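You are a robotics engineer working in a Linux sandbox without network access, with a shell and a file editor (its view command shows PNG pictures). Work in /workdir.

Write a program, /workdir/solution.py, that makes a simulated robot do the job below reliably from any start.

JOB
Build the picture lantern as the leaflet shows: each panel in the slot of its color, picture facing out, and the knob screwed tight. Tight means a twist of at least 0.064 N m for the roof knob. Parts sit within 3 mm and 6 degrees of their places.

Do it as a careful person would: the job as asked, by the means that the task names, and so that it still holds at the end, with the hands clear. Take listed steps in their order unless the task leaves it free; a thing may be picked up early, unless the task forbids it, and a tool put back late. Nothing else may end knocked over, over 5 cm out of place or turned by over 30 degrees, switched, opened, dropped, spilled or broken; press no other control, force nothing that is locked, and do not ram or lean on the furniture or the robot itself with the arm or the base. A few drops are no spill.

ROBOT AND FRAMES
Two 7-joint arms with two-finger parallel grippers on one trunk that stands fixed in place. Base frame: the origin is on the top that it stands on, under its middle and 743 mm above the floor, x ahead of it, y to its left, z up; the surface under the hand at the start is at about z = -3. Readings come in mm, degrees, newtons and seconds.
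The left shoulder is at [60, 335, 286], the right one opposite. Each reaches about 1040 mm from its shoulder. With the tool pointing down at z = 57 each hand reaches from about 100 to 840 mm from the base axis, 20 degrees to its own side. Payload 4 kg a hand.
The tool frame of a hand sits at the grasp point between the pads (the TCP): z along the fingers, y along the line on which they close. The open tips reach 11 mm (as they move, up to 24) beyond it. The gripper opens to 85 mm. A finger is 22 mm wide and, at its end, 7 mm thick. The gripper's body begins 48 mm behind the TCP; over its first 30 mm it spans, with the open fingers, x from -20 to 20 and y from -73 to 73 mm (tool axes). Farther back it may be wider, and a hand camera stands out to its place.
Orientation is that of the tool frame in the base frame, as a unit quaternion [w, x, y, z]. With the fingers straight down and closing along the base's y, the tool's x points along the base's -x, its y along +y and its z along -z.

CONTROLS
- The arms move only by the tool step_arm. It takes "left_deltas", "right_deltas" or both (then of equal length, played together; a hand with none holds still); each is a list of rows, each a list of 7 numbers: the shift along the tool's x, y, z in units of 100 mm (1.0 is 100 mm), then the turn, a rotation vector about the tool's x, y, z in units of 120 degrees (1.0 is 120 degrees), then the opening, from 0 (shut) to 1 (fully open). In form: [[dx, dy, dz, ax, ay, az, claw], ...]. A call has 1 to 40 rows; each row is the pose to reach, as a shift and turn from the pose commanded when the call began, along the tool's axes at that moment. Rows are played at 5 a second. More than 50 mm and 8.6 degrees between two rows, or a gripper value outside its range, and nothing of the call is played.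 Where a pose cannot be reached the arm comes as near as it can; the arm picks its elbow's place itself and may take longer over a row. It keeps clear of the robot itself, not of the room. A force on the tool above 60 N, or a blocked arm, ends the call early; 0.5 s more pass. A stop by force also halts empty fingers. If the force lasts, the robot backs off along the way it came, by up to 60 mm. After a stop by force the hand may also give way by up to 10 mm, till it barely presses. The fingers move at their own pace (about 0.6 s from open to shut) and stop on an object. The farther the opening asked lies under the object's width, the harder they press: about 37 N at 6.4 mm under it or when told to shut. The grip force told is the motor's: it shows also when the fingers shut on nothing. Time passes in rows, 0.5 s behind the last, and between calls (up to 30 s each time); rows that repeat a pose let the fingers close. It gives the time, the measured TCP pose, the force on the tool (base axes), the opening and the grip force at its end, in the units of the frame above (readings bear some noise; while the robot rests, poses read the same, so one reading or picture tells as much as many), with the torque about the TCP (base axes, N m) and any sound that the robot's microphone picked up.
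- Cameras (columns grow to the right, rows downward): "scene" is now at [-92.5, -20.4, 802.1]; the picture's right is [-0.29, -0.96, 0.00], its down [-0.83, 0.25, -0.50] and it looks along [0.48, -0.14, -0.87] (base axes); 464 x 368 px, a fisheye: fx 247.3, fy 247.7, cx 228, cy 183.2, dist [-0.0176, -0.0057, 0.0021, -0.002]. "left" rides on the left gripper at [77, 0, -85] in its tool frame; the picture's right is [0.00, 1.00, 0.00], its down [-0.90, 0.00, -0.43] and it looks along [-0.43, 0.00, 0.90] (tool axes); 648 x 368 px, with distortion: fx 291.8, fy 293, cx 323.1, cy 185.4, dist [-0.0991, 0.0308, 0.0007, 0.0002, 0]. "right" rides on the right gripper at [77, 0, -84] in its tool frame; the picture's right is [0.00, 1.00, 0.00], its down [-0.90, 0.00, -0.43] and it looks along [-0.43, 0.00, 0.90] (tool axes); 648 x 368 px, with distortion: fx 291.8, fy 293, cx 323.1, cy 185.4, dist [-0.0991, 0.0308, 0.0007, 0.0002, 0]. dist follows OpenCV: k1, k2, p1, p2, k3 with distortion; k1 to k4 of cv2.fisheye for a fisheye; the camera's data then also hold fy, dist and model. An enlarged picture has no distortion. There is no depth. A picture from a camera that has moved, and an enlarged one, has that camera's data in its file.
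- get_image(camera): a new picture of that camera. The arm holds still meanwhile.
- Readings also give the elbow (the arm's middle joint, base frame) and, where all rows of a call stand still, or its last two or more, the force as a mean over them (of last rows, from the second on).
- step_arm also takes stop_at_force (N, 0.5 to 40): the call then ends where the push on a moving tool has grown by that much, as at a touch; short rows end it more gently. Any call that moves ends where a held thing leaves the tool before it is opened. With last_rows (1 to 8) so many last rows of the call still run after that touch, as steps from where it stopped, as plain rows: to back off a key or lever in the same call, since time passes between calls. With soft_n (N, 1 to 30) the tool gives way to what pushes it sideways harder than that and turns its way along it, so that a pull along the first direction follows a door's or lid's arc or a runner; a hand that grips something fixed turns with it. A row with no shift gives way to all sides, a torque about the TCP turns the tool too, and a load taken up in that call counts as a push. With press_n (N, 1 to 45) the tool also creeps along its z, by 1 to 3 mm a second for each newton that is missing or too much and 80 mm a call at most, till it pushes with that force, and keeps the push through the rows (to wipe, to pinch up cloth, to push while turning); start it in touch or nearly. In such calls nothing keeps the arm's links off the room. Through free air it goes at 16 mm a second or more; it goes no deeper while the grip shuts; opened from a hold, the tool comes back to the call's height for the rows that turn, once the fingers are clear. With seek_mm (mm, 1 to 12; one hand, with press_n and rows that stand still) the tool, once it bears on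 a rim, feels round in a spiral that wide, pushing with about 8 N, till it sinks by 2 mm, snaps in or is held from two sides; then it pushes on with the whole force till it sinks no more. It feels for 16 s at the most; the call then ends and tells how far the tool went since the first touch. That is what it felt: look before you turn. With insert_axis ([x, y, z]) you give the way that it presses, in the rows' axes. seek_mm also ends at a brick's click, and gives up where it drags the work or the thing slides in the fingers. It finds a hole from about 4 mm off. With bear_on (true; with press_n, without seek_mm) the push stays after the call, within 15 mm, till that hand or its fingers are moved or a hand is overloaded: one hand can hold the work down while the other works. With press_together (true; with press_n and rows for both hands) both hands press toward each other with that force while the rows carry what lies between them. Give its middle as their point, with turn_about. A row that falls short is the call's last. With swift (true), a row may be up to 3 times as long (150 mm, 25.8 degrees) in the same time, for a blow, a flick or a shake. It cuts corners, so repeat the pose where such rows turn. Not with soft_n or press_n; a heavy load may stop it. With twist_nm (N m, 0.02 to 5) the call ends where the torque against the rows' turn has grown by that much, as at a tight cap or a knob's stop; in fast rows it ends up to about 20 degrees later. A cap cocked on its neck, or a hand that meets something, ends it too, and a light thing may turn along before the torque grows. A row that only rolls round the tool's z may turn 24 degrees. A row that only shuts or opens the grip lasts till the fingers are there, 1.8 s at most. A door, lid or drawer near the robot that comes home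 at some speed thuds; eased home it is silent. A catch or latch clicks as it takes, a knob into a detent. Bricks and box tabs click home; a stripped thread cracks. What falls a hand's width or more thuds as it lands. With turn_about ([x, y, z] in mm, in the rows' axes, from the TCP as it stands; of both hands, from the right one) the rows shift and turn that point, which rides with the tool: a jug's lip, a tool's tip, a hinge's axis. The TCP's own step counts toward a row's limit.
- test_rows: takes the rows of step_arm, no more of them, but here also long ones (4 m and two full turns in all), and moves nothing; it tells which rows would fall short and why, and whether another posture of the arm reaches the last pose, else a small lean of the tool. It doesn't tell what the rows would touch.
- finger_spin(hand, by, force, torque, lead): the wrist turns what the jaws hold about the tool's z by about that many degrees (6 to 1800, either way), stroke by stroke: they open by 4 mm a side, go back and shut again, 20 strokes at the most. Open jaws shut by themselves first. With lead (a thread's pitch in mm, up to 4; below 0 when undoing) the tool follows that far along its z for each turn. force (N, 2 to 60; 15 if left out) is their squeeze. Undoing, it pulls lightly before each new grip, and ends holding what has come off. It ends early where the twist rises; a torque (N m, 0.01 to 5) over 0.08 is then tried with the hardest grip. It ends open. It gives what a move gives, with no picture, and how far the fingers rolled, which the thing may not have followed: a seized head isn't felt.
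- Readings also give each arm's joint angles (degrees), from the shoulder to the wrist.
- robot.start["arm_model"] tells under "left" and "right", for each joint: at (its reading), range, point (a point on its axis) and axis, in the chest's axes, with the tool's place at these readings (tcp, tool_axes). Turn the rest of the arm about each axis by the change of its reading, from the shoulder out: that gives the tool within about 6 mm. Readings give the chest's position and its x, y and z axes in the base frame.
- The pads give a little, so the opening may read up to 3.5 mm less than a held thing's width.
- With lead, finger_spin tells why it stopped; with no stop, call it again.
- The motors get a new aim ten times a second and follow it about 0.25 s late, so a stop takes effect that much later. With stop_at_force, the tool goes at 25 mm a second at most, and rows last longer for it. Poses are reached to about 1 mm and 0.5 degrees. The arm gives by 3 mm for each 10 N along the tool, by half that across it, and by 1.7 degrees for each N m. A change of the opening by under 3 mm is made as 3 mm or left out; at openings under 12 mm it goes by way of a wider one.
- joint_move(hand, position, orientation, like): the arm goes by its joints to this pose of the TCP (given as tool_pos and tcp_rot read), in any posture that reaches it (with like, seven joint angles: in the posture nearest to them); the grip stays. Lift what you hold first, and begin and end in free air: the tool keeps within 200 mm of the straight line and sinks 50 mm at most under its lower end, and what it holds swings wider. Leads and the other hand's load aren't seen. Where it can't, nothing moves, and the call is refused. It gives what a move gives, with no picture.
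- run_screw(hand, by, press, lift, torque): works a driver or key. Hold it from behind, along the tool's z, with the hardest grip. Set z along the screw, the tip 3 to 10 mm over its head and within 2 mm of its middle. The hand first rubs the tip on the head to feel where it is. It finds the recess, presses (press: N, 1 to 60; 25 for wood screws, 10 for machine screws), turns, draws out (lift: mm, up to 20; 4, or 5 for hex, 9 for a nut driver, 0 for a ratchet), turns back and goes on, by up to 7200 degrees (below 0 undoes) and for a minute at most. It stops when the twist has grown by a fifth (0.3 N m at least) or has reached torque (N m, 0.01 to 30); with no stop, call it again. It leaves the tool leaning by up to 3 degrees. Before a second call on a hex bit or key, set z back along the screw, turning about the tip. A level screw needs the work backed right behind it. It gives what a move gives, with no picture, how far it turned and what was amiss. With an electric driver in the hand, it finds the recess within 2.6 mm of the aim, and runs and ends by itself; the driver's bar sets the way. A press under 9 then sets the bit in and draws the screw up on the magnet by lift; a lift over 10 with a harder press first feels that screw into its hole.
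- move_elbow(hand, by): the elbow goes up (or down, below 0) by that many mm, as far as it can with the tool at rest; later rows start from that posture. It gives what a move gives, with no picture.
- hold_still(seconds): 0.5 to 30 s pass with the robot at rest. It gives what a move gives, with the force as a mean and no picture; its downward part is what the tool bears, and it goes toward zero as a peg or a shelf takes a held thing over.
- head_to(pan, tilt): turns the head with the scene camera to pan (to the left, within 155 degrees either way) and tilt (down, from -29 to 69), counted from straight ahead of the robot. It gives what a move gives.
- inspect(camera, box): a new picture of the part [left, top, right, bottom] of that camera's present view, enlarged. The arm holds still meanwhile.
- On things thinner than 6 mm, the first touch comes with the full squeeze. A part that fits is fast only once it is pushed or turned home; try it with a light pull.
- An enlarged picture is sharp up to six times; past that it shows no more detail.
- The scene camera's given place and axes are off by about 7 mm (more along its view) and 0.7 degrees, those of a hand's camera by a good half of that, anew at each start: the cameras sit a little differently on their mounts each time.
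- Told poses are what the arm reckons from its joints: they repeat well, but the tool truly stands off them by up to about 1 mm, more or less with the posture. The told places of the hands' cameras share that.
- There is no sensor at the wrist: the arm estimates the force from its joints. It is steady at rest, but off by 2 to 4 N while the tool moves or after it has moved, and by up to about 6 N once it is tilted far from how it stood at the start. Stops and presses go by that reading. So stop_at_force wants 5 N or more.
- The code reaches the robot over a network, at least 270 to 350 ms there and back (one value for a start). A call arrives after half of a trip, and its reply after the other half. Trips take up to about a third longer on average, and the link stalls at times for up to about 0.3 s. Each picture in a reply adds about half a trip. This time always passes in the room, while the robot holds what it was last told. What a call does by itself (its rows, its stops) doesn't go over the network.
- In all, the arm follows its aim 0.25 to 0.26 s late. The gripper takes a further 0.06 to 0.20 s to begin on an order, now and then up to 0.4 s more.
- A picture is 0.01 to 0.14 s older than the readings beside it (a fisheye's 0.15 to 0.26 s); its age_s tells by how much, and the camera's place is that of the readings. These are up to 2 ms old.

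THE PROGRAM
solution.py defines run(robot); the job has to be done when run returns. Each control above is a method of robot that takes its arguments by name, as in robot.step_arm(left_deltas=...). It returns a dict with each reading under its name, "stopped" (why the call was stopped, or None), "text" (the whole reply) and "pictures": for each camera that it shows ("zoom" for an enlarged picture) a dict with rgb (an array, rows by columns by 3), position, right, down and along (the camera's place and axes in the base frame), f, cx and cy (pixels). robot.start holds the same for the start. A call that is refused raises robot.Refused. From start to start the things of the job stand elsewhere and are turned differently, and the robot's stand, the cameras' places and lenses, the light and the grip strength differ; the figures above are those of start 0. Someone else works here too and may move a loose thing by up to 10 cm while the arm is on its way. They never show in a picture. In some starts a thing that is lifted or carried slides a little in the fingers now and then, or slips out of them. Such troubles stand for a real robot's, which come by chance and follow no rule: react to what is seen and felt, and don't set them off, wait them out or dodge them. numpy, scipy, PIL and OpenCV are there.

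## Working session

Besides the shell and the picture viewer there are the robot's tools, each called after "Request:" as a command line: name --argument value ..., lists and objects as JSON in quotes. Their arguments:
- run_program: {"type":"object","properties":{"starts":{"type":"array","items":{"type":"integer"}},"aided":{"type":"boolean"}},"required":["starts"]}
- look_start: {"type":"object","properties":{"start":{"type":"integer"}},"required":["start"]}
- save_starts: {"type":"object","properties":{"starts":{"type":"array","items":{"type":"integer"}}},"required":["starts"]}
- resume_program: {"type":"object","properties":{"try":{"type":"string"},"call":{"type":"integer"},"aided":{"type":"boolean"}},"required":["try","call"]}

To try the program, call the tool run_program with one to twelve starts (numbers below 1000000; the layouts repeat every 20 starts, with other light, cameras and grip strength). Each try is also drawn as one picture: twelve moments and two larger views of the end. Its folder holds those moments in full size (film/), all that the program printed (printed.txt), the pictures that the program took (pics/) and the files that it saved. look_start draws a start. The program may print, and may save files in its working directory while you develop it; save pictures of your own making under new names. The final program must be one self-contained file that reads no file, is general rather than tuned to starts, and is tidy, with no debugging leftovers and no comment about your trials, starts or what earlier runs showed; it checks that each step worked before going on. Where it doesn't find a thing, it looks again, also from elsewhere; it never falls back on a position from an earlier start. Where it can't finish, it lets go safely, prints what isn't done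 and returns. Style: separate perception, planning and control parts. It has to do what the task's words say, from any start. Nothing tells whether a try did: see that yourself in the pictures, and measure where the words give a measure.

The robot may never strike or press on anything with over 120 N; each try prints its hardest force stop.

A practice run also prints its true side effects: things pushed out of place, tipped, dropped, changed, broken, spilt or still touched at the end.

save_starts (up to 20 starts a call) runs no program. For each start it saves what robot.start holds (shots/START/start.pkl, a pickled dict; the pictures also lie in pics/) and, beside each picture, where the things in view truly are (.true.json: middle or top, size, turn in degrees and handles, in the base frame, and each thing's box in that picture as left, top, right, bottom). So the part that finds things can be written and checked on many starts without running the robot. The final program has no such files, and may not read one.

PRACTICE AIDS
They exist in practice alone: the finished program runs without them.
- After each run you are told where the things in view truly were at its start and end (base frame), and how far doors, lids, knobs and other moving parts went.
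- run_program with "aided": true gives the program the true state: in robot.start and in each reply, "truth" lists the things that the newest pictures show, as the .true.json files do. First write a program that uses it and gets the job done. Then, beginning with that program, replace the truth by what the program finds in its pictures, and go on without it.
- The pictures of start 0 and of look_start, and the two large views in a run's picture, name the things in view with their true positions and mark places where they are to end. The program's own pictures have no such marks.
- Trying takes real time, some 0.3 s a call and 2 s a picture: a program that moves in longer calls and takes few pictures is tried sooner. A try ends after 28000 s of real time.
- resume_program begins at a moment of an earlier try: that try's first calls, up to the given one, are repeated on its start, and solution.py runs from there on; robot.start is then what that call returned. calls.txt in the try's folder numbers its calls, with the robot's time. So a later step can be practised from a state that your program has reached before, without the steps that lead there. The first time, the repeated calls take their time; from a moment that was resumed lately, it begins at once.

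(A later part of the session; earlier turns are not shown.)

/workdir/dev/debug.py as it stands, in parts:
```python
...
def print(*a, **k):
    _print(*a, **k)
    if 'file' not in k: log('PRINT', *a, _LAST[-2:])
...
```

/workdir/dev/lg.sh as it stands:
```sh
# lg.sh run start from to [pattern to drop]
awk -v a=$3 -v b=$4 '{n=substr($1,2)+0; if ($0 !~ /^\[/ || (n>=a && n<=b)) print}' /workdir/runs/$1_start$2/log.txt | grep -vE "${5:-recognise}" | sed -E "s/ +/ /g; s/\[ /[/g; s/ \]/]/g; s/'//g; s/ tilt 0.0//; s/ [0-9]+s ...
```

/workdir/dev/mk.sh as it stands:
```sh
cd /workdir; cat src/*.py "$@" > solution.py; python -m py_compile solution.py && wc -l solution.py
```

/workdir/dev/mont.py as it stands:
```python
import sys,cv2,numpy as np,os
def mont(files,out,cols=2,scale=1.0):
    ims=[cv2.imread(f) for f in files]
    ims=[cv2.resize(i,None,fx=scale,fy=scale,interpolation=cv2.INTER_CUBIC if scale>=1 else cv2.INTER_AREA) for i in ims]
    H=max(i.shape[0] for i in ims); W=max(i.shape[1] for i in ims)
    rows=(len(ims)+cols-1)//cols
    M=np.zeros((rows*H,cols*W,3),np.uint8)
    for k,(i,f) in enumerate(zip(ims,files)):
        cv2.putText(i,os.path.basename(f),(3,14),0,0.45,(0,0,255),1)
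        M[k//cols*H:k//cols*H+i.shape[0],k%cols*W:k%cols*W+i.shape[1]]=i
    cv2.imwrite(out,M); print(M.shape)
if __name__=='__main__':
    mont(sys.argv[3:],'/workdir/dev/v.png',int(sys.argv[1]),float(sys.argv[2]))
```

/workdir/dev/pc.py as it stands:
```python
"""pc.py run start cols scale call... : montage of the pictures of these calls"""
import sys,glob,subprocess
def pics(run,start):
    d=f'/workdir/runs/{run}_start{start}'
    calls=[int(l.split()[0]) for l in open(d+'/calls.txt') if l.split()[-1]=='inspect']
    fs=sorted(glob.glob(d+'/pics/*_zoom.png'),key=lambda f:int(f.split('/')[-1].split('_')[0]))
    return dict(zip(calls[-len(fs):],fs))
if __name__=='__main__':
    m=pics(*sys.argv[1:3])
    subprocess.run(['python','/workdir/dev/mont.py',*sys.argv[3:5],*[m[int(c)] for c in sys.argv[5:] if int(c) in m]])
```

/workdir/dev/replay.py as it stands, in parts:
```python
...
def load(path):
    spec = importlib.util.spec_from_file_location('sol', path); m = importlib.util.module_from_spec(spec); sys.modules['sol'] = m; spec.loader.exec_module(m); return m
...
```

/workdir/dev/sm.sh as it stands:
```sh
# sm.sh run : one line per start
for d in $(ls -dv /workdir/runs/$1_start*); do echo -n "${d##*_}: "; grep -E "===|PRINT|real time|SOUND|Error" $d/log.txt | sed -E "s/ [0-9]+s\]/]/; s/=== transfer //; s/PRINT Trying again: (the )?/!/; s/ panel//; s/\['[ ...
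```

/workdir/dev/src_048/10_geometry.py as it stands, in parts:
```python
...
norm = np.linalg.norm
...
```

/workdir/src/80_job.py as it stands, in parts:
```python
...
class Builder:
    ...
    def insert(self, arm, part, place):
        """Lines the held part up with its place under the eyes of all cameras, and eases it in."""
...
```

Request:
run_program --starts '[95,85,70,21,49,83]'

```text
start 95: the program ran to its end; ended at 989 s after 446 calls; force stops 0; side effects: none; picture: runs/050_start95/film.png
truly, at the start (base frame, mm): tulip panel middle [390.0, -114.0, 42.0], turned -87.0 degrees; sun panel middle [372.0, 201.0, 42.0], turned -87.0 degrees; leaf panel middle [378.0, 96.0, 42.0], turned -87.0 degrees; snowflake panel middle [396.0, -219.0, 42.0], turned -87.0 degrees; battery tea light middle [208.0, 148.0, 21.0], turned -37.0 degrees; lantern roof middle [299.0, -147.0, 29.0], turned -102.0 degrees; folded yellow t-shirt middle [487.0, -446.0, 33.0], turned -85.0 degrees; folded yellow t-shirt middle [498.0, -453.0, 12.0], turned -88.0 degrees; shirts board middle [486.0, -449.0, -2.0], turned -87.0 degrees; lantern board middle [316.0, -13.0, 4.0], turned -87.0 degrees; lantern leaflet middle [598.0, -82.0, 127.0], turned -85.0 degrees; lantern base middle [266.0, -16.0, 11.0], turned -87.0 degrees; yellow t-shirt middle [419.0, 431.0, 28.0], its own corners (two of the hem, then the upper outer ends) [[430.0, 366.0, -4.0], [422.0, 414.0, -4.0], [517.0, 470.0, -5.0], [350.0, 373.0, -5.0]], the middle of its top edge [428.0, 510.0, -4.0], 19% lying open
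truly, at the end (base frame, mm): tulip panel middle [228.0, -17.0, 46.0], turned -88.0 degrees; sun panel middle [267.0, -53.0, 46.0], turned 2.0 degrees; leaf panel middle [303.0, -14.0, 46.0], turned 92.0 degrees; snowflake panel middle [264.0, 22.0, 46.0], turned -178.0 degrees; lantern roof middle [265.0, -15.0, 104.0], turned -88.0 degrees; roof knob middle [265.0, -15.0, 135.0], turned -103.0 degrees; yellow t-shirt middle [419.0, 431.0, 28.0], its own corners (two of the hem, then the upper outer ends) [[430.0, 366.0, -4.0], [422.0, 414.0, -4.0], [517.0, 470.0, -5.0], [350.0, 373.0, -5.0]], the middle of its top edge [428.0, 510.0, -4.0], 19% lying open; folded yellow t-shirt middle [487.0, -446.0, 33.0], turned -85.0 degrees; folded yellow t-shirt middle [498.0, -453.0, 12.0], turned -88.0 degrees; shirts board middle [486.0, -449.0, -2.0], turned -87.0 degrees

start 85: the program ran to its end; ended at 1349 s after 581 calls; force stops 0; side effects: none; picture: runs/050_start85/film.png
truly, at the start (base frame, mm): tulip panel middle [355.0, -101.0, 44.0], turned -86.0 degrees; sun panel middle [331.0, 213.0, 44.0], turned -86.0 degrees; leaf panel middle [339.0, 108.0, 44.0], turned -86.0 degrees; snowflake panel middle [363.0, -206.0, 44.0], turned -86.0 degrees; battery tea light middle [192.0, 92.0, 22.0], turned 163.0 degrees; lantern roof middle [173.0, -167.0, 30.0], turned 175.0 degrees; roof knob middle [234.0, -255.0, 16.0], turned -41.0 degrees; folded yellow t-shirt middle [459.0, -431.0, 35.0], turned -84.0 degrees; folded yellow t-shirt middle [470.0, -438.0, 14.0], turned -87.0 degrees; shirts board middle [458.0, -435.0, 0.0], turned -86.0 degrees; lantern leaflet middle [536.0, -65.0, 128.0], turned -85.0 degrees; lantern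 board middle [279.0, -2.0, 6.0], turned -86.0 degrees; lantern base middle [229.0, -6.0, 13.0], turned -86.0 degrees; yellow t-shirt middle [374.0, 444.0, 29.0], its own corners (two of the hem, then the upper outer ends) [[385.0, 379.0, -3.0], [377.0, 427.0, -3.0], [470.0, 485.0, -3.0], [305.0, 384.0, -3.0]], the middle of its top edge [381.0, 523.0, -3.0], 19% lying open
truly, at the end (base frame, mm): tulip panel middle [192.0, -8.0, 47.0], turned -86.0 degrees; sun panel middle [233.0, -43.0, 47.0], turned 4.0 degrees; leaf panel middle [265.0, -3.0, 48.0], turned 94.0 degrees; snowflake panel middle [227.0, 31.0, 48.0], turned -176.0 degrees; battery tea light middle [230.0, -6.0, 35.0], turned 156.0 degrees; lantern roof middle [230.0, -5.0, 105.0], turned -176.0 degrees; roof knob middle [230.0, -5.0, 136.0], turned -57.0 degrees; folded yellow t-shirt middle [459.0, -431.0, 35.0], turned -84.0 degrees; yellow t-shirt middle [374.0, 444.0, 29.0], its own corners (two of the hem, then the upper outer ends) [[385.0, 379.0, -3.0], [377.0, 427.0, -3.0], [470.0, 485.0, -3.0], [305.0, 384.0, -3.0]], the middle of its top edge [381.0, 523.0, -3.0], 19% lying open; folded yellow t-shirt middle [470.0, -438.0, 14.0], turned -87.0 degrees; shirts board middle [458.0, -435.0, 0.0], turned -86.0 degrees
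Trying again: the yellow panel slipped out of the fingers.
Trying again: the yellow panel has moved.

start 70: the program ran to its end; ended at 960 s after 431 calls; force stops 0; side effects: none; picture: runs/050_start70/film.png
truly, at the start (base frame, mm): tulip panel middle [380.0, -69.0, 46.0], turned -93.0 degrees; sun panel middle [395.0, 245.0, 46.0], turned -93.0 degrees; leaf panel middle [390.0, 140.0, 46.0], turned -93.0 degrees; snowflake panel middle [375.0, -174.0, 46.0], turned -93.0 degrees; battery tea light middle [192.0, 164.0, 22.0], turned -58.0 degrees; lantern roof middle [166.0, -243.0, 30.0], turned -84.0 degrees; roof knob middle [138.0, -54.0, 10.0], turned 100.0 degrees; lantern leaflet middle [613.0, 46.0, 131.0], turned -95.0 degrees; lantern board middle [317.0, 39.0, 8.0], turned -93.0 degrees; folded yellow t-shirt middle [443.0, -409.0, 38.0], turned -91.0 degrees; lantern base middle [267.0, 41.0, 15.0], turned -93.0 degrees; folded yellow t-shirt middle [453.0, -417.0, 16.0], turned -94.0 degrees; shirts board middle [441.0, -413.0, 2.0], turned -93.0 degrees; yellow t-shirt middle [466.0, 469.0, 32.0], its own corners (two of the hem, then the upper outer ends) [[470.0, 404.0, 0.0], [467.0, 452.0, 0.0], [567.0, 498.0, -1.0], [391.0, 419.0, 0.0]], the middle of its top edge [483.0, 547.0, 0.0], 19% lying open
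truly, at the end (base frame, mm): tulip panel middle [230.0, 43.0, 50.0], turned -94.0 degrees; sun panel middle [265.0, 4.0, 50.0], turned -4.0 degrees; leaf panel middle [305.0, 39.0, 50.0], turned 86.0 degrees; snowflake panel middle [270.0, 78.0, 50.0], turned 176.0 degrees; lantern roof middle [267.0, 41.0, 108.0], turned 176.0 degrees; roof knob middle [267.0, 41.0, 139.0], turned 87.0 degrees; folded yellow t-shirt middle [443.0, -409.0, 38.0], turned -91.0 degrees; yellow t-shirt middle [466.0, 469.0, 32.0], its own corners (two of the hem, then the upper outer ends) [[470.0, 404.0, 0.0], [467.0, 452.0, 0.0], [567.0, 498.0, -1.0], [391.0, 419.0, 0.0]], the middle of its top edge [483.0, 547.0, 0.0], 19% lying open; folded yellow t-shirt middle [453.0, -417.0, 16.0], turned -94.0 degrees; shirts board middle [441.0, -413.0, 2.0], turned -93.0 degrees

start 21: the program ran to its end; ended at 1393 s after 645 calls; force stops 0; side effects: none; picture: runs/050_start21/film.png
truly, at the start (base frame, mm): tulip panel middle [360.0, -32.0, 45.0], turned -93.0 degrees; sun panel middle [377.0, 283.0, 45.0], turned -93.0 degrees; leaf panel middle [372.0, 178.0, 45.0], turned -93.0 degrees; snowflake panel middle [354.0, -137.0, 45.0], turned -93.0 degrees; battery tea light middle [245.0, 301.0, 23.0], turned 66.0 degrees; lantern roof middle [196.0, -56.0, 31.0], turned -150.0 degrees; roof knob middle [145.0, -202.0, 9.0], turned -42.0 degrees; lantern leaflet middle [571.0, 51.0, 129.0], turned -99.0 degrees; lantern board middle [298.0, 77.0, 7.0], turned -93.0 degrees; lantern base middle [248.0, 79.0, 14.0], turned -93.0 degrees; yellow t-shirt middle [450.0, 506.0, 30.0], its own corners (two of the hem, then the upper outer ends) [[453.0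, 440.0, -2.0], [451.0, 489.0, -2.0], [552.0, 534.0, -2.0], [375.0, 456.0, -2.0]], the middle of its top edge [468.0, 584.0, -2.0], 19% lying open; folded yellow t-shirt middle [420.0, -372.0, 36.0], turned -92.0 degrees; folded yellow t-shirt middle [430.0, -381.0, 15.0], turned -94.0 degrees
truly, at the end (base frame, mm): tulip panel middle [211.0, 82.0, 49.0], turned -94.0 degrees; sun panel middle [245.0, 43.0, 49.0], turned -4.0 degrees; leaf panel middle [285.0, 77.0, 49.0], turned 86.0 degrees; snowflake panel middle [250.0, 117.0, 49.0], turned 176.0 degrees; battery tea light middle [248.0, 80.0, 36.0], turned 52.0 degrees; lantern roof middle [247.0, 79.0, 106.0], turned -94.0 degrees; roof knob middle [247.0, 79.0, 137.0], turned -121.0 degrees; yellow t-shirt middle [450.0, 506.0, 30.0], its own corners (two of the hem, then the upper outer ends) [[453.0, 440.0, -2.0], [451.0, 489.0, -2.0], [552.0, 534.0, -2.0], [375.0, 456.0, -2.0]], the middle of its top edge [468.0, 584.0, -2.0], 19% lying open; folded yellow t-shirt middle [420.0, -372.0, 36.0], turned -92.0 degrees; folded yellow t-shirt middle [430.0, -381.0, 15.0], turned -94.0 degrees; shirts board middle [419.0, -376.0, 1.0], turned -93.0 degrees
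Trying again: the tea light has moved.
Trying again: the orange panel slipped out of the fingers.
Trying again: the orange panel slipped out of the fingers.
Trying again: the right hand fell short.
Trying again: the yellow panel slipped out of the fingers.

start 49: the program ran to its end; ended at 1169 s after 522 calls; force stops 0; side effects: none; picture: runs/050_start49/film.png
truly, at the start (base frame, mm): tulip panel middle [327.0, 44.0, 40.0], turned -95.0 degrees; sun panel middle [353.0, 357.0, 40.0], turned -95.0 degrees; leaf panel middle [345.0, 253.0, 40.0], turned -95.0 degrees; snowflake panel middle [318.0, -61.0, 40.0], turned -95.0 degrees; battery tea light middle [182.0, 276.0, 18.0], turned -132.0 degrees; lantern roof middle [14.0, 128.0, 18.0], turned -16.0 degrees; roof knob middle [186.0, -164.0, 3.0], turned 27.0 degrees; yellow t-shirt middle [433.0, 579.0, 25.0], its own corners (two of the hem, then the upper outer ends) [[434.0, 513.0, -7.0], [433.0, 561.0, -7.0], [535.0, 604.0, -7.0], [356.0, 531.0, -7.0]], the middle of its top edge [452.0, 656.0, -7.0], 19% lying open; lantern leaflet middle [540.0, 193.0, 124.0], turned -86.0 degrees; lantern board middle [268.0, 154.0, 2.0], turned -95.0 degrees; lantern base middle [218.0, 158.0, 9.0], turned -95.0 degrees; folded yellow t-shirt middle [377.0, -298.0, 31.0], turned -94.0 degrees; folded yellow t-shirt middle [387.0, -307.0, 10.0], turned -96.0 degrees; shirts board middle [376.0, -302.0, -4.0], turned -95.0 degrees
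truly, at the end (base frame, mm): tulip panel middle [182.0, 162.0, 44.0], turned -96.0 degrees; sun panel middle [214.0, 121.0, 44.0], turned -6.0 degrees; leaf panel middle [256.0, 154.0, 44.0], turned 84.0 degrees; lantern roof middle [219.0, 159.0, 101.0], turned -95.0 degrees; roof knob middle [219.0, 159.0, 132.0], turned 57.0 degrees; yellow t-shirt middle [433.0, 579.0, 25.0], its own corners (two of the hem, then the upper outer ends) [[434.0, 513.0, -7.0], [433.0, 561.0, -7.0], [535.0, 604.0, -7.0], [356.0, 531.0, -7.0]], the middle of its top edge [452.0, 656.0, -7.0], 19% lying open; folded yellow t-shirt middle [377.0, -298.0, 31.0], turned -94.0 degrees; folded yellow t-shirt middle [387.0, -307.0, 10.0], turned -96.0 degrees; shirts board middle [376.0, -302.0, -4.0], turned -95.0 degrees; lantern leaflet middle [540.0, 193.0, 124.0], turned -86.0 degrees
Trying again: the roof slipped out of the fingers.

start 83: the program ran to its end; ended at 1224 s after 573 calls; force stops 0; side effects: none; picture: runs/050_start83/film.png
truly, at the start (base frame, mm): tulip panel middle [355.0, -26.0, 38.0], turned -97.0 degrees; sun panel middle [393.0, 287.0, 38.0], turned -97.0 degrees; leaf panel middle [380.0, 183.0, 38.0], turned -97.0 degrees; snowflake panel middle [342.0, -130.0, 38.0], turned -97.0 degrees; battery tea light middle [194.0, 285.0, 14.0], turned -150.0 degrees; lantern roof middle [259.0, -23.0, 25.0], turned -110.0 degrees; roof knob middle [158.0, -144.0, 10.0], turned 176.0 degrees; lantern board middle [300.0, 87.0, 0.0], turned -97.0 degrees; lantern base middle [250.0, 93.0, 7.0], turned -97.0 degrees; lantern leaflet middle [599.0, 125.0, 123.0], turned -100.0 degrees; yellow t-shirt middle [481.0, 505.0, 23.0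], its own corners (two of the hem, then the upper outer ends) [[479.0, 439.0, -9.0], [480.0, 488.0, -9.0], [584.0, 527.0, -9.0], [402.0, 460.0, -9.0]], the middle of its top edge [503.0, 581.0, -8.0], 19% lying open; folded yellow t-shirt middle [392.0, -369.0, 29.0], turned -96.0 degrees; folded yellow t-shirt middle [402.0, -378.0, 8.0], turned -98.0 degrees
truly, at the end (base frame, mm): tulip panel middle [213.0, 98.0, 42.0], turned -97.0 degrees; sun panel middle [244.0, 56.0, 42.0], turned -7.0 degrees; leaf panel middle [286.0, 88.0, 42.0], turned 83.0 degrees; snowflake panel middle [253.0, 128.0, 42.0], turned 173.0 degrees; lantern roof middle [249.0, 92.0, 100.0], turned -97.0 degrees; roof knob middle [249.0, 92.0, 130.0], turned 145.0 degrees; folded yellow t-shirt middle [392.0, -369.0, 29.0], turned -96.0 degrees; yellow t-shirt middle [481.0, 505.0, 23.0], its own corners (two of the hem, then the upper outer ends) [[479.0, 439.0, -9.0], [480.0, 488.0, -9.0], [584.0, 527.0, -9.0], [402.0, 460.0, -9.0]], the middle of its top edge [503.0, 581.0, -8.0], 19% lying open; folded yellow t-shirt middle [402.0, -378.0, 8.0], turned -98.0 degrees; shirts board middle [390.0, -373.0, -6.0], turned -97.0 degrees; lantern leaflet middle [599.0, 125.0, 123.0], turned -100.0 degrees
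Trying again: the blue panel slipped out of the fingers.
Trying again: the left hand did not get hold of the blue panel.
Trying again: the knob has moved.
```

```bash
cd /workdir && sh dev/sm.sh 050; for s in 95 85 70 21 49 83; do echo "== $s"; grep -E "\] examine" runs/050_start$s/log.txt | awk '{printf "%s:%s ", $4, $NF}'; echo; done
```

```text
start21: [68]tea light [78]!tea light has moved.  [96]tea light [139]orange [153]!orange slipped out of the fingers.  [171]orange [185]!orange slipped out of the fingers.  [197]orange [211]!right hand fell short.  [225]orange [250]orange [291]orange [328]blue [364]yellow [377]!yellow slipped out of the fingers.  [385]yellow [435]green [470]roof [502]knob [645]real time 2060 cpu 229 

start49: [64]tea light [108]orange [149]blue [186]yellow [221]green [263]roof [275]!roof slipped out of the fingers.  [286]roof [320]knob [348]knob [375]knob [522]real time 1767 cpu 174 

start70: [69]tea light [111]orange [151]blue [186]yellow [221]green [254]roof [288]knob [431]real time 1525 cpu 151 

start83: [69]tea light [112]orange [151]blue [163]~thud [163]!blue slipped out of the fingers.  [172]blue [193]!left hand did not get hold of the blue.  [201]blue [252]blue [290]yellow [331]green [366]roof [401]knob [409]!knob has moved.  [430]knob [573]real time 1845 cpu 180 

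start85: [67]tea light [108]orange [149]blue [191]yellow [202]~thud [202]!yellow slipped out of the fingers.  [217]yellow [240]yellow [251]!yellow has moved.  [268]yellow [292]yellow [325]yellow [364]green [405]roof [438]knob [581]real time 2031 cpu 236 

start95: [66]tea light [115]orange [153]blue [191]yellow [228]green [266]roof [301]knob [446]real time 1532 cpu 156 

== 95
tea:0.84/0.89 orange:0.89/0.84 blue:0.93/0.77 yellow:0.88/0.92 green:0.92/0.74 roof:0.84/0.99 knob:0.92/0.93 
== 85
tea:0.81/0.91 orange:0.86/0.73 blue:0.88/0.72 yellow:0.88/0.93 yellow:0.96/0.89 yellow:0.93/0.95 yellow:0.81/0.78 yellow:0.90/0.94 yellow:0.90/0.94 green:0.90/0.77 roof:0.68/0.92 knob:0.87/0.90 
== 70
tea:0.73/0.94 orange:0.87/0.70 blue:0.87/0.69 yellow:0.89/0.91 green:0.87/0.74 roof:0.75/0.94 knob:0.71/0.99 
== 21
tea:0.73/0.93 tea:0.77/0.97 orange:0.86/0.83 orange:0.88/1.00 orange:0.86/1.00 orange:0.85/0.97 orange:0.91/1.00 orange:0.91/0.85 blue:0.88/0.73 yellow:0.92/0.99 yellow:0.93/1.00 green:0.87/0.73 roof:0.68/0.98 knob:0.89/1.00 
== 49
tea:0.88/0.92 orange:0.90/0.83 blue:0.89/0.81 yellow:0.94/0.87 green:0.91/0.72 roof:0.76/0.97 roof:0.75/0.95 knob:0.92/0.98 roof:0.84/0.97 knob:0.89/0.93 roof:0.85/0.96 knob:0.94/0.91 
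== 83
tea:0.80/0.98 orange:0.88/0.95 blue:0.89/0.71 blue:0.84/0.84 blue:0.93/0.85 blue:0.93/0.63 yellow:0.91/1.00 green:0.88/0.74 roof:0.73/0.96 knob:0.80/0.96 roof:0.80/0.96 knob:0.93/0.95 
```

```bash
cd /workdir && sh dev/lg.sh 050 85 238 268 'recognise|travel|picture_side' | head -20; echo; sh dev/lg.sh 050 83 172 215 'recognise|travel|picture_side' | head -24
```

```text
[240] === transfer yellow panel
[245] examine yellow panel [237.2 95.9 5.9] yaw 166.6 tilt 90.5 0.93/0.95 
[245] plan right final False c11.6 w 66 85 pitch 45 leans 45 45 to rack [332.8 213.5 3.] yaw -175.4
[251] trouble: the yellow panel has moved
[251] PRINT Trying again: the yellow panel has moved. [0.93/0.95, 0.13/0.00]
[255] follow_base [230. -5.5 3.] yaw 4.6 0.90/1.00 
[256] MOVED? yellow panel 0.04/0.00 
[265] locate yellow panel [293.7 170.3 1.7] yaw -77.8 tilt 89.7
[268] === transfer yellow panel

[172] === transfer blue panel
[186] examine blue panel [344.2 -50.6 30.7] yaw 172.0 tilt 89.8 0.84/0.84 
[186] plan left final False c12.0 w 4 26 pitch 45 leans 48 45 to rack [380.7 181. -1.3] yaw 173.0
[189] confirm [346.6 -51.3 30.5] yaw 173.3 tilt 89.8 0.89/0.41 
[192] opening -3 12.6 [365.1 10.2 49.7] [4.6, -1.3, 1.2] grip 23.9
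[193] opening 26 25.5 [365.2 10.2 49.6] [-0.1, 0.0, 1.5] grip 0.0
[193] trouble: the left hand did not get hold of the blue panel
[193] PRINT Trying again: the left hand did not get hold of the blue panel. [0.84/0.84, 0.89/0.41]
[196] follow_base [247.6 92. -1.3] yaw -7.1 0.85/1.00 
[201] === transfer blue panel
[207] examine blue panel [346.9 -50.1 31.3] yaw 172.8 tilt 89.9 0.93/0.85 
[207] plan left final False c12.0 w 4 26 pitch 45 leans 46 45 to rack [340.7 -131.3 -1.3] yaw -7.1
[211] confirm [347.6 -50. 31.4] yaw 172.8 tilt 90.0 0.97/0.86 
[214] opening -3 4.1 [361.2 32. 45.2] [1.1, 1.9, 1.7] grip 20.0
[215] guide 1 short [0.04 0.28 0.45 -0.15 0.01 0.02] F [0.9 0.1 0.] w 4.1
```

```bash
cd /workdir && sh dev/mk.sh && awk 'length>120' solution.py; grep -nEi "truth|pickle|open\(|debug|log\(|start [0-9]|trial|earlier|TODO|imwrite|\.save" solution.py; cp solution.py dev/final_d.py; md5sum solution.py
```

```text
1812 solution.py
898f9b34e9403771db93f18af5799d83  solution.py
```

Request:
run_program --starts '[103,104,105,106,107,108,109,110,111,112]'

```text
start 103: the program ran to its end; ended at 1030 s after 490 calls; force stops 0; side effects: none; picture: runs/051_start103/film.png
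truly, at the start (base frame, mm): tulip panel middle [355.0, -26.0, 44.0], turned -97.0 degrees; sun panel middle [393.0, 287.0, 44.0], turned -97.0 degrees; leaf panel middle [380.0, 183.0, 44.0], turned -97.0 degrees; snowflake panel middle [342.0, -130.0, 44.0], turned -97.0 degrees; battery tea light middle [194.0, 285.0, 20.0], turned -150.0 degrees; lantern roof middle [259.0, -23.0, 31.0], turned -110.0 degrees; roof knob middle [158.0, -144.0, 16.0], turned 176.0 degrees; yellow t-shirt middle [481.0, 505.0, 30.0], its own corners (two of the hem, then the upper outer ends) [[479.0, 439.0, -2.0], [480.0, 488.0, -2.0], [584.0, 527.0, -3.0], [402.0, 460.0, -2.0]], the middle of its top edge [503.0, 581.0, -2.0], 19% lying open; lantern board middle [300.0, 87.0, 6.0], turned -97.0 degrees; lantern base middle [250.0, 93.0, 13.0], turned -97.0 degrees; lantern leaflet middle [599.0, 125.0, 129.0], turned -100.0 degrees
truly, at the end (base frame, mm): tulip panel middle [213.0, 98.0, 48.0], turned -98.0 degrees; sun panel middle [245.0, 56.0, 48.0], turned -8.0 degrees; leaf panel middle [286.0, 88.0, 48.0], turned 82.0 degrees; snowflake panel middle [256.0, 130.0, 48.0], turned 172.0 degrees; lantern roof middle [250.0, 94.0, 106.0], turned -98.0 degrees; roof knob middle [250.0, 94.0, 137.0], turned -114.0 degrees; folded yellow t-shirt middle [392.0, -369.0, 36.0], turned -96.0 degrees; yellow t-shirt middle [481.0, 505.0, 30.0], its own corners (two of the hem, then the upper outer ends) [[479.0, 439.0, -2.0], [480.0, 488.0, -2.0], [584.0, 527.0, -3.0], [402.0, 460.0, -2.0]], the middle of its top edge [503.0, 581.0, -2.0], 19% lying open; folded yellow t-shirt middle [402.0, -378.0, 14.0], turned -98.0 degrees; shirts board middle [390.0, -373.0, 0.0],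 turned -97.0 degrees; lantern leaflet middle [599.0, 125.0, 129.0], turned -100.0 degrees
Trying again: the roof has moved.

start 104: the program ran to its end; ended at 1048 s after 476 calls; force stops 0; side effects: none; picture: runs/051_start104/film.png
truly, at the start (base frame, mm): tulip panel middle [385.0, 37.0, 40.0], turned -84.0 degrees; sun panel middle [351.0, 350.0, 40.0], turned -84.0 degrees; leaf panel middle [362.0, 246.0, 40.0], turned -84.0 degrees; snowflake panel middle [397.0, -67.0, 40.0], turned -84.0 degrees; battery tea light middle [280.0, 415.0, 15.0], turned -131.0 degrees; lantern roof middle [230.0, 4.0, 26.0], turned 99.0 degrees; roof knob middle [203.0, -133.0, 8.0], turned -109.0 degrees; yellow t-shirt middle [386.0, 583.0, 25.0], its own corners (two of the hem, then the upper outer ends) [[400.0, 518.0, -7.0], [390.0, 566.0, -7.0], [482.0, 627.0, -7.0], [320.0, 521.0, -7.0]], the middle of its top edge [391.0, 662.0, -7.0], 19% lying open; lantern leaflet middle [574.0, 112.0, 124.0], turned -92.0 degrees; lantern base middle [257.0, 129.0, 9.0], turned -84.0 degrees; lantern board middle [306.0, 134.0, 2.0], turned -84.0 degrees; folded yellow t-shirt middle [500.0, -289.0, 31.0], turned -82.0 degrees
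truly, at the end (base frame, mm): tulip panel middle [219.0, 125.0, 44.0], turned -85.0 degrees; sun panel middle [259.0, 92.0, 44.0], turned 5.0 degrees; leaf panel middle [293.0, 132.0, 44.0], turned 95.0 degrees; lantern roof middle [256.0, 129.0, 101.0], turned 96.0 degrees; roof knob middle [256.0, 129.0, 132.0], turned -69.0 degrees; yellow t-shirt middle [386.0, 583.0, 25.0], its own corners (two of the hem, then the upper outer ends) [[400.0, 518.0, -7.0], [390.0, 566.0, -7.0], [482.0, 627.0, -7.0], [320.0, 521.0, -7.0]], the middle of its top edge [391.0, 662.0, -7.0], 19% lying open; folded yellow t-shirt middle [500.0, -289.0, 31.0], turned -82.0 degrees; folded yellow t-shirt middle [512.0, -295.0, 10.0], turned -85.0 degrees; shirts board middle [499.0, -292.0, -4.0], turned -84.0 degrees
Trying again: the knob has moved.

start 105: the program ran to its end; ended at 1001 s after 436 calls; force stops 0; side effects: none; picture: runs/051_start105/film.png
truly, at the start (base frame, mm): tulip panel middle [355.0, -101.0, 45.0], turned -86.0 degrees; sun panel middle [331.0, 213.0, 45.0], turned -86.0 degrees; leaf panel middle [339.0, 108.0, 45.0], turned -86.0 degrees; snowflake panel middle [363.0, -206.0, 45.0], turned -86.0 degrees; battery tea light middle [192.0, 92.0, 23.0], turned 163.0 degrees; lantern roof middle [173.0, -167.0, 31.0], turned 175.0 degrees; roof knob middle [234.0, -255.0, 17.0], turned -41.0 degrees; lantern leaflet middle [536.0, -65.0, 129.0], turned -85.0 degrees; lantern board middle [279.0, -2.0, 7.0], turned -86.0 degrees; lantern base middle [229.0, -6.0, 14.0], turned -86.0 degrees; folded yellow t-shirt middle [459.0, -431.0, 36.0], turned -84.0 degrees; folded yellow t-shirt middle [470.0, -438.0, 15.0],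 turned -87.0 degrees; shirts board middle [458.0, -435.0, 1.0], turned -86.0 degrees; yellow t-shirt middle [374.0, 444.0, 30.0], its own corners (two of the hem, then the upper outer ends) [[385.0, 379.0, -2.0], [377.0, 427.0, -2.0], [470.0, 485.0, -2.0], [305.0, 384.0, -2.0]], the middle of its top edge [381.0, 523.0, -2.0], 19% lying open
truly, at the end (base frame, mm): tulip panel middle [192.0, -9.0, 49.0], turned -86.0 degrees; sun panel middle [231.0, -43.0, 49.0], turned 4.0 degrees; leaf panel middle [265.0, -4.0, 49.0], turned 94.0 degrees; snowflake panel middle [225.0, 30.0, 49.0], turned -176.0 degrees; lantern roof middle [227.0, -7.0, 106.0], turned -176.0 degrees; roof knob middle [227.0, -7.0, 137.0], turned -55.0 degrees; folded yellow t-shirt middle [459.0, -431.0, 36.0], turned -84.0 degrees; yellow t-shirt middle [374.0, 444.0, 30.0], its own corners (two of the hem, then the upper outer ends) [[385.0, 379.0, -2.0], [377.0, 427.0, -2.0], [470.0, 485.0, -2.0], [305.0, 384.0, -2.0]], the middle of its top edge [381.0, 523.0, -2.0], 19% lying open; folded yellow t-shirt middle [470.0, -438.0, 15.0], turned -87.0 degrees; shirts board middle [458.0, -435.0, 1.0], turned -86.0 degrees

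start 106: the program ran to its end; ended at 1896 s after 859 calls; force stops 0; side effects: none; picture: runs/051_start106/film.png
truly, at the start (base frame, mm): tulip panel middle [363.0, -3.0, 48.0], turned -85.0 degrees; sun panel middle [334.0, 311.0, 48.0], turned -85.0 degrees; leaf panel middle [344.0, 207.0, 48.0], turned -85.0 degrees; snowflake panel middle [372.0, -107.0, 48.0], turned -85.0 degrees; battery tea light middle [229.0, 282.0, 26.0], turned -51.0 degrees; lantern roof middle [181.0, -28.0, 34.0], turned -165.0 degrees; roof knob middle [196.0, -141.0, 20.0], turned 17.0 degrees; lantern leaflet middle [549.0, 116.0, 132.0], turned -85.0 degrees; yellow t-shirt middle [374.0, 543.0, 33.0], its own corners (two of the hem, then the upper outer ends) [[387.0, 478.0, 1.0], [378.0, 526.0, 1.0], [471.0, 585.0, 1.0], [307.0, 482.0, 1.0]], the middle of its top edge [380.0, 622.0, 1.0], 19% lying open; lantern board middle [286.0, 96.0, 10.0], turned -85.0 degrees; lantern base middle [236.0, 91.0, 17.0], turned -85.0 degrees; folded yellow t-shirt middle [471.0, -331.0, 39.0], turned -84.0 degrees; folded yellow t-shirt middle [482.0, -337.0, 18.0], turned -86.0 degrees; shirts board middle [470.0, -334.0, 4.0], turned -85.0 degrees
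truly, at the end (base frame, mm): tulip panel middle [198.0, 89.0, 52.0], turned -86.0 degrees; sun panel middle [238.0, 54.0, 52.0], turned 4.0 degrees; leaf panel middle [272.0, 94.0, 52.0], turned 94.0 degrees; lantern roof middle [235.0, 91.0, 109.0], turned -176.0 degrees; roof knob middle [235.0, 91.0, 140.0], turned 4.0 degrees; yellow t-shirt middle [374.0, 543.0, 33.0], its own corners (two of the hem, then the upper outer ends) [[387.0, 478.0, 1.0], [378.0, 526.0, 1.0], [471.0, 585.0, 1.0], [307.0, 482.0, 1.0]], the middle of its top edge [380.0, 622.0, 1.0], 19% lying open; folded yellow t-shirt middle [471.0, -331.0, 39.0], turned -84.0 degrees; folded yellow t-shirt middle [482.0, -337.0, 18.0], turned -86.0 degrees; shirts board middle [470.0, -334.0, 4.0], turned -85.0 degrees; lantern leaflet middle [549.0, 116.0, 132.0], turned -85.0 degrees
Trying again: the blue panel slipped out of the fingers.
Trying again: the right hand did not get hold of the blue panel.
Trying again: the right hand did not get hold of the blue panel.
Trying again: the right hand did not get hold of the blue panel.
Trying again: the blue panel slipped out of the fingers.
Trying again: the right hand did not get hold of the blue panel.
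Trying again: the blue panel slipped out of the fingers.
Trying again: the blue panel slipped out of the fingers.
Trying again: the blue panel slipped out of the fingers.
Trying again: the yellow panel slipped out of the fingers.
Trying again: the yellow panel slipped out of the fingers.

start 107: the program ran to its end; ended at 1070 s after 483 calls; force stops 0; side effects: none; picture: runs/051_start107/film.png
truly, at the start (base frame, mm): tulip panel middle [295.0, -87.0, 42.0], turned -85.0 degrees; sun panel middle [266.0, 227.0, 42.0], turned -85.0 degrees; leaf panel middle [275.0, 123.0, 42.0], turned -85.0 degrees; snowflake panel middle [304.0, -191.0, 42.0], turned -85.0 degrees; battery tea light middle [146.0, 237.0, 21.0], turned 53.0 degrees; lantern roof middle [104.0, -126.0, 28.0], turned 121.0 degrees; roof knob middle [187.0, -279.0, 6.0], turned 4.0 degrees; lantern leaflet middle [487.0, 41.0, 127.0], turned -90.0 degrees; folded yellow t-shirt middle [404.0, -415.0, 33.0], turned -83.0 degrees; yellow t-shirt middle [305.0, 459.0, 28.0], its own corners (two of the hem, then the upper outer ends) [[318.0, 394.0, -4.0], [309.0, 442.0, -4.0], [401.0, 502.0, -5.0], [238.0, 398.0, -5.0]], the middle of its top edge [311.0, 538.0, -4.0], 19% lying open; folded yellow t-shirt middle [415.0, -421.0, 12.0], turned -86.0 degrees; shirts board middle [403.0, -418.0, -2.0], turned -85.0 degrees; lantern board middle [217.0, 12.0, 4.0], turned -85.0 degrees; lantern base middle [168.0, 7.0, 11.0], turned -85.0 degrees
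truly, at the end (base frame, mm): tulip panel middle [130.0, 4.0, 46.0], turned -86.0 degrees; sun panel middle [171.0, -30.0, 46.0], turned 4.0 degrees; leaf panel middle [205.0, 10.0, 46.0], turned 94.0 degrees; snowflake panel middle [165.0, 44.0, 46.0], turned -176.0 degrees; battery tea light middle [167.0, 7.0, 34.0], turned 40.0 degrees; lantern roof middle [167.0, 7.0, 104.0], turned 94.0 degrees; roof knob middle [167.0, 7.0, 134.0], turned -11.0 degrees; folded yellow t-shirt middle [404.0, -415.0, 33.0], turned -83.0 degrees; yellow t-shirt middle [305.0, 459.0, 28.0], its own corners (two of the hem, then the upper outer ends) [[318.0, 394.0, -4.0], [309.0, 442.0, -4.0], [401.0, 502.0, -5.0], [238.0, 398.0, -5.0]], the middle of its top edge [311.0, 538.0, -4.0], 19% lying open; folded yellow t-shirt middle [415.0, -421.0, 12.0], turned -86.0 degrees; shirts board middle [403.0, -418.0, -2.0], turned -85.0 degrees
Trying again: the tea light has moved.

start 108: the program ran to its end; ended at 996 s after 448 calls; force stops 0; side effects: none; picture: runs/051_start108/film.png
truly, at the start (base frame, mm): tulip panel middle [319.0, -59.0, 41.0], turned -88.0 degrees; sun panel middle [307.0, 256.0, 41.0], turned -88.0 degrees; leaf panel middle [311.0, 151.0, 41.0], turned -88.0 degrees; snowflake panel middle [322.0, -164.0, 41.0], turned -88.0 degrees; battery tea light middle [226.0, 210.0, 20.0], turned 142.0 degrees; lantern roof middle [151.0, -111.0, 28.0], turned 104.0 degrees; roof knob middle [198.0, -243.0, 5.0], turned 95.0 degrees; yellow t-shirt middle [359.0, 485.0, 26.0], its own corners (two of the hem, then the upper outer ends) [[368.0, 420.0, -6.0], [362.0, 468.0, -6.0], [458.0, 522.0, -6.0], [288.0, 428.0, -6.0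]], the middle of its top edge [369.0, 564.0, -5.0], 19% lying open; lantern leaflet middle [506.0, 22.0, 126.0], turned -89.0 degrees; folded yellow t-shirt middle [409.0, -393.0, 32.0], turned -87.0 degrees; folded yellow t-shirt middle [420.0, -400.0, 11.0], turned -89.0 degrees; shirts board middle [408.0, -396.0, -3.0], turned -88.0 degrees; lantern board middle [247.0, 43.0, 3.0], turned -88.0 degrees; lantern base middle [197.0, 41.0, 10.0], turned -88.0 degrees
truly, at the end (base frame, mm): tulip panel middle [159.0, 41.0, 45.0], turned -89.0 degrees; sun panel middle [197.0, 4.0, 45.0], turned 1.0 degrees; leaf panel middle [234.0, 42.0, 45.0], turned 91.0 degrees; battery tea light middle [197.0, 41.0, 33.0], turned 144.0 degrees; lantern roof middle [196.0, 41.0, 103.0], turned 91.0 degrees; roof knob middle [196.0, 41.0, 133.0], turned 88.0 degrees; yellow t-shirt middle [359.0, 485.0, 26.0], its own corners (two of the hem, then the upper outer ends) [[368.0, 420.0, -6.0], [362.0, 468.0, -6.0], [458.0, 522.0, -6.0], [288.0, 428.0, -6.0]], the middle of its top edge [369.0, 564.0, -5.0], 19% lying open; folded yellow t-shirt middle [409.0, -393.0, 32.0], turned -87.0 degrees; folded yellow t-shirt middle [420.0, -400.0, 11.0], turned -89.0 degrees; shirts board middle [408.0, -396.0, -3.0], turned -88.0 degrees

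start 109: the program ran to its end; ended at 1229 s after 566 calls; force stops 0; side effects: none; picture: runs/051_start109/film.png
truly, at the start (base frame, mm): tulip panel middle [327.0, 44.0, 42.0], turned -95.0 degrees; sun panel middle [353.0, 357.0, 42.0], turned -95.0 degrees; leaf panel middle [345.0, 253.0, 42.0], turned -95.0 degrees; snowflake panel middle [318.0, -61.0, 42.0], turned -95.0 degrees; battery tea light middle [182.0, 276.0, 21.0], turned -132.0 degrees; lantern roof middle [14.0, 128.0, 21.0], turned -16.0 degrees; roof knob middle [186.0, -164.0, 6.0], turned 27.0 degrees; yellow t-shirt middle [433.0, 579.0, 28.0], its own corners (two of the hem, then the upper outer ends) [[434.0, 513.0, -4.0], [433.0, 561.0, -4.0], [535.0, 604.0, -5.0], [356.0, 531.0, -4.0]], the middle of its top edge [452.0, 656.0, -4.0], 19% lying open; lantern leaflet middle [540.0, 193.0, 127.0], turned -86.0 degrees; lantern board middle [268.0, 154.0, 4.0], turned -95.0 degrees; lantern base middle [218.0, 158.0, 11.0], turned -95.0 degrees; folded yellow t-shirt middle [377.0, -298.0, 34.0], turned -94.0 degrees; folded yellow t-shirt middle [387.0, -307.0, 12.0], turned -96.0 degrees
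truly, at the end (base frame, mm): tulip panel middle [181.0, 162.0, 46.0], turned -96.0 degrees; sun panel middle [214.0, 121.0, 46.0], turned -6.0 degrees; leaf panel middle [255.0, 154.0, 46.0], turned 84.0 degrees; lantern roof middle [218.0, 158.0, 104.0], turned -96.0 degrees; roof knob middle [218.0, 158.0, 135.0], turned 54.0 degrees; yellow t-shirt middle [433.0, 579.0, 28.0], its own corners (two of the hem, then the upper outer ends) [[434.0, 513.0, -4.0], [433.0, 561.0, -4.0], [535.0, 604.0, -5.0], [356.0, 531.0, -4.0]], the middle of its top edge [452.0, 656.0, -4.0], 19% lying open; folded yellow t-shirt middle [377.0, -298.0, 34.0], turned -94.0 degrees; folded yellow t-shirt middle [387.0, -307.0, 12.0], turned -96.0 degrees; shirts board middle [376.0, -302.0, -2.0], turned -95.0 degrees; lantern leaflet middle [540.0, 193.0, 127.0], turned -86.0 degrees
Trying again: the roof slipped out of the fingers.

start 110: the program ran to its end; ended at 992 s after 445 calls; force stops 0; side effects: none; picture: runs/051_start110/film.png
truly, at the start (base frame, mm): tulip panel middle [380.0, -69.0, 42.0], turned -93.0 degrees; sun panel middle [395.0, 245.0, 42.0], turned -93.0 degrees; leaf panel middle [390.0, 140.0, 42.0], turned -93.0 degrees; snowflake panel middle [375.0, -174.0, 42.0], turned -93.0 degrees; battery tea light middle [192.0, 164.0, 18.0], turned -58.0 degrees; lantern roof middle [166.0, -243.0, 26.0], turned -84.0 degrees; roof knob middle [138.0, -54.0, 6.0], turned 100.0 degrees; lantern leaflet middle [613.0, 46.0, 127.0], turned -95.0 degrees; lantern board middle [317.0, 39.0, 4.0], turned -93.0 degrees; lantern base middle [267.0, 41.0, 11.0], turned -93.0 degrees; yellow t-shirt middle [466.0, 469.0, 28.0],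 its own corners (two of the hem, then the upper outer ends) [[470.0, 404.0, -4.0], [467.0, 452.0, -4.0], [567.0, 498.0, -5.0], [391.0, 419.0, -5.0]], the middle of its top edge [483.0, 547.0, -4.0], 19% lying open; folded yellow t-shirt middle [443.0, -409.0, 33.0], turned -91.0 degrees
truly, at the end (base frame, mm): tulip panel middle [230.0, 44.0, 46.0], turned -94.0 degrees; sun panel middle [265.0, 4.0, 46.0], turned -4.0 degrees; leaf panel middle [304.0, 39.0, 46.0], turned 87.0 degrees; snowflake panel middle [270.0, 79.0, 46.0], turned 176.0 degrees; lantern roof middle [267.0, 42.0, 104.0], turned 176.0 degrees; roof knob middle [267.0, 42.0, 135.0], turned 87.0 degrees; folded yellow t-shirt middle [443.0, -409.0, 33.0], turned -91.0 degrees; yellow t-shirt middle [466.0, 469.0, 28.0], its own corners (two of the hem, then the upper outer ends) [[470.0, 404.0, -4.0], [467.0, 452.0, -4.0], [567.0, 498.0, -5.0], [391.0, 419.0, -5.0]], the middle of its top edge [483.0, 547.0, -4.0], 19% lying open; folded yellow t-shirt middle [453.0, -417.0, 12.0], turned -94.0 degrees; shirts board middle [441.0, -413.0, -2.0], turned -93.0 degrees

start 111: the program ran to its end; ended at 974 s after 438 calls; force stops 0; side effects: none; picture: runs/051_start111/film.png
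truly, at the start (base frame, mm): tulip panel middle [402.0, -126.0, 44.0], turned -84.0 degrees; sun panel middle [371.0, 188.0, 44.0], turned -84.0 degrees; leaf panel middle [381.0, 83.0, 44.0], turned -84.0 degrees; snowflake panel middle [413.0, -230.0, 44.0], turned -84.0 degrees; battery tea light middle [217.0, 165.0, 23.0], turned -48.0 degrees; lantern roof middle [293.0, -167.0, 31.0], turned -84.0 degrees; roof knob middle [227.0, -322.0, 8.0], turned 124.0 degrees; lantern leaflet middle [589.0, 53.0, 129.0], turned -88.0 degrees; lantern board middle [324.0, -28.0, 6.0], turned -84.0 degrees; lantern base middle [274.0, -33.0, 13.0], turned -84.0 degrees; folded yellow t-shirt middle [514.0, -453.0, 35.0], turned -83.0 degrees; folded yellow t-shirt middle [525.0, -460.0, 14.0], turned -86.0 degrees; shirts board middle [513.0, -457.0, 0.0], turned -84.0 degrees; yellow t-shirt middle [409.0, 419.0, 29.0], its own corners (two of the hem, then the upper outer ends) [[421.0, 355.0, -3.0], [412.0, 403.0, -3.0], [504.0, 463.0, -3.0], [341.0, 358.0, -3.0]], the middle of its top edge [414.0, 499.0, -2.0], 19% lying open
truly, at the end (base frame, mm): tulip panel middle [237.0, -36.0, 48.0], turned -85.0 degrees; sun panel middle [277.0, -71.0, 48.0], turned 5.0 degrees; leaf panel middle [312.0, -30.0, 48.0], turned 95.0 degrees; snowflake panel middle [271.0, 3.0, 48.0], turned -175.0 degrees; lantern roof middle [274.0, -33.0, 106.0], turned -85.0 degrees; roof knob middle [274.0, -33.0, 136.0], turned 139.0 degrees; yellow t-shirt middle [409.0, 419.0, 29.0], its own corners (two of the hem, then the upper outer ends) [[421.0, 355.0, -3.0], [412.0, 403.0, -3.0], [504.0, 463.0, -3.0], [341.0, 358.0, -3.0]], the middle of its top edge [414.0, 499.0, -2.0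], 19% lying open; folded yellow t-shirt middle [514.0, -453.0, 35.0], turned -83.0 degrees; folded yellow t-shirt middle [525.0, -460.0, 14.0], turned -86.0 degrees; shirts board middle [513.0, -457.0, 0.0], turned -84.0 degrees

start 112: the program ran to its end; ended at 1008 s after 448 calls; force stops 0; side effects: none; picture: runs/051_start112/film.png
truly, at the start (base frame, mm): tulip panel middle [331.0, -117.0, 47.0], turned -88.0 degrees; sun panel middle [320.0, 198.0, 47.0], turned -88.0 degrees; leaf panel middle [324.0, 93.0, 47.0], turned -88.0 degrees; snowflake panel middle [335.0, -222.0, 47.0], turned -88.0 degrees; battery tea light middle [217.0, 219.0, 25.0], turned 159.0 degrees; lantern roof middle [146.0, -135.0, 33.0], turned -2.0 degrees; lantern leaflet middle [533.0, 22.0, 131.0], turned -93.0 degrees; yellow t-shirt middle [373.0, 427.0, 32.0], its own corners (two of the hem, then the upper outer ends) [[382.0, 362.0, 0.0], [375.0, 410.0, 0.0], [471.0, 464.0, 0.0], [302.0, 370.0, 0.0]], the middle of its top edge [383.0, 506.0, 0.0], 19% lying open; folded yellow t-shirt middle [421.0, -451.0, 38.0], turned -87.0 degrees; folded yellow t-shirt middle [432.0, -458.0, 17.0], turned -89.0 degrees; shirts board middle [420.0, -454.0, 3.0], turned -88.0 degrees; lantern board middle [259.0, -15.0, 9.0], turned -88.0 degrees; lantern base middle [209.0, -16.0, 16.0], turned -88.0 degrees
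truly, at the end (base frame, mm): tulip panel middle [172.0, -17.0, 51.0], turned -89.0 degrees; sun panel middle [210.0, -54.0, 51.0], turned 1.0 degrees; leaf panel middle [247.0, -16.0, 51.0], turned 91.0 degrees; battery tea light middle [210.0, -16.0, 38.0], turned 139.0 degrees; lantern roof middle [209.0, -17.0, 108.0], turned 1.0 degrees; roof knob middle [209.0, -17.0, 139.0], turned -108.0 degrees; folded yellow t-shirt middle [421.0, -451.0, 38.0], turned -87.0 degrees; yellow t-shirt middle [373.0, 427.0, 32.0], its own corners (two of the hem, then the upper outer ends) [[382.0, 362.0, 0.0], [375.0, 410.0, 0.0], [471.0, 464.0, 0.0], [302.0, 370.0, 0.0]], the middle of its top edge [383.0, 506.0, 0.0], 19% lying open; folded yellow t-shirt middle [432.0, -458.0, 17.0], turned -89.0 degrees; shirts board middle [420.0, -454.0, 3.0], turned -88.0 degrees
```

```bash
cd /workdir && python - <<'E'
import sys,json,numpy as np
sys.path.insert(0,'dev')
from pc import pics
P=pics('051',106)
calls={int(l.split()[0]):(float(l.split()[1]),l.split()[-1]) for l in open('runs/051_start106/calls.txt')}
head=np.array(json.load(open(P[min(P)][:-3]+'json'))['position'])
s=''
for c in range(140,640):
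    if c in P:
        p=np.array(json.load(open(P[c][:-3]+'json'))['position'])
        s+= 'H' if np.linalg.norm(p-head)<20 else f'[{c}]'
    else: s+='.'
print(s)
E
```

```text
..H[143][144]...HHHHHHH..[157]..[160].[162]......HHHHHHHHHHHHHHHH..[187].[189].[191]......HHHHHHH.[206].[208].[210]........HHHHHHHHHHHHHHHH..[237].[239].[241]......HHHHHHH...[258]..[261].[263].....HHHHHHH...[279].[281].[283]......HHHHHHH..[299].[301].[303]..........HHHHHHH.[322].[324].[326].....HHHHHHH..[341].[343]..[346].......HHHHHHHHHHHHHHHH.[371].[373]...[377].........HHHHHHHHHH..[399].[401].[403]......HHHHHHHHHH...[423].[425].[427].....H[434][435].H[438][439].H[442][443].H[446][447].H[450][451].H[454][455].H[458][459].H[462][463].H[466][467].....HHHHHHH.[481].[483]..[486].....H[493][494].H[497][498].H[501][502]..H[506][507]...HHHHHH.[518].[520]...[524].....HHHHHHHHHHHHHHH.[546].[548].[550].......HHHHHH..[566].[568]..[571].....H[578][579].H[582][583].H[586][587]....HHHHHH.[599].[601].....[607].....H[614][615].H[618][619].H[622][623].H[626][627]..H[631][632]..HHHHH
```

```bash
cd /workdir && python dev/pc.py 051 106 5 0.4 162 187 191 206 210 237 241 258 263 279 283 299 303 322 326 341 346 371 377 399 403 423 427 466 467 481 483 506 507 546
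```

```text
(894, 1295, 3)
```

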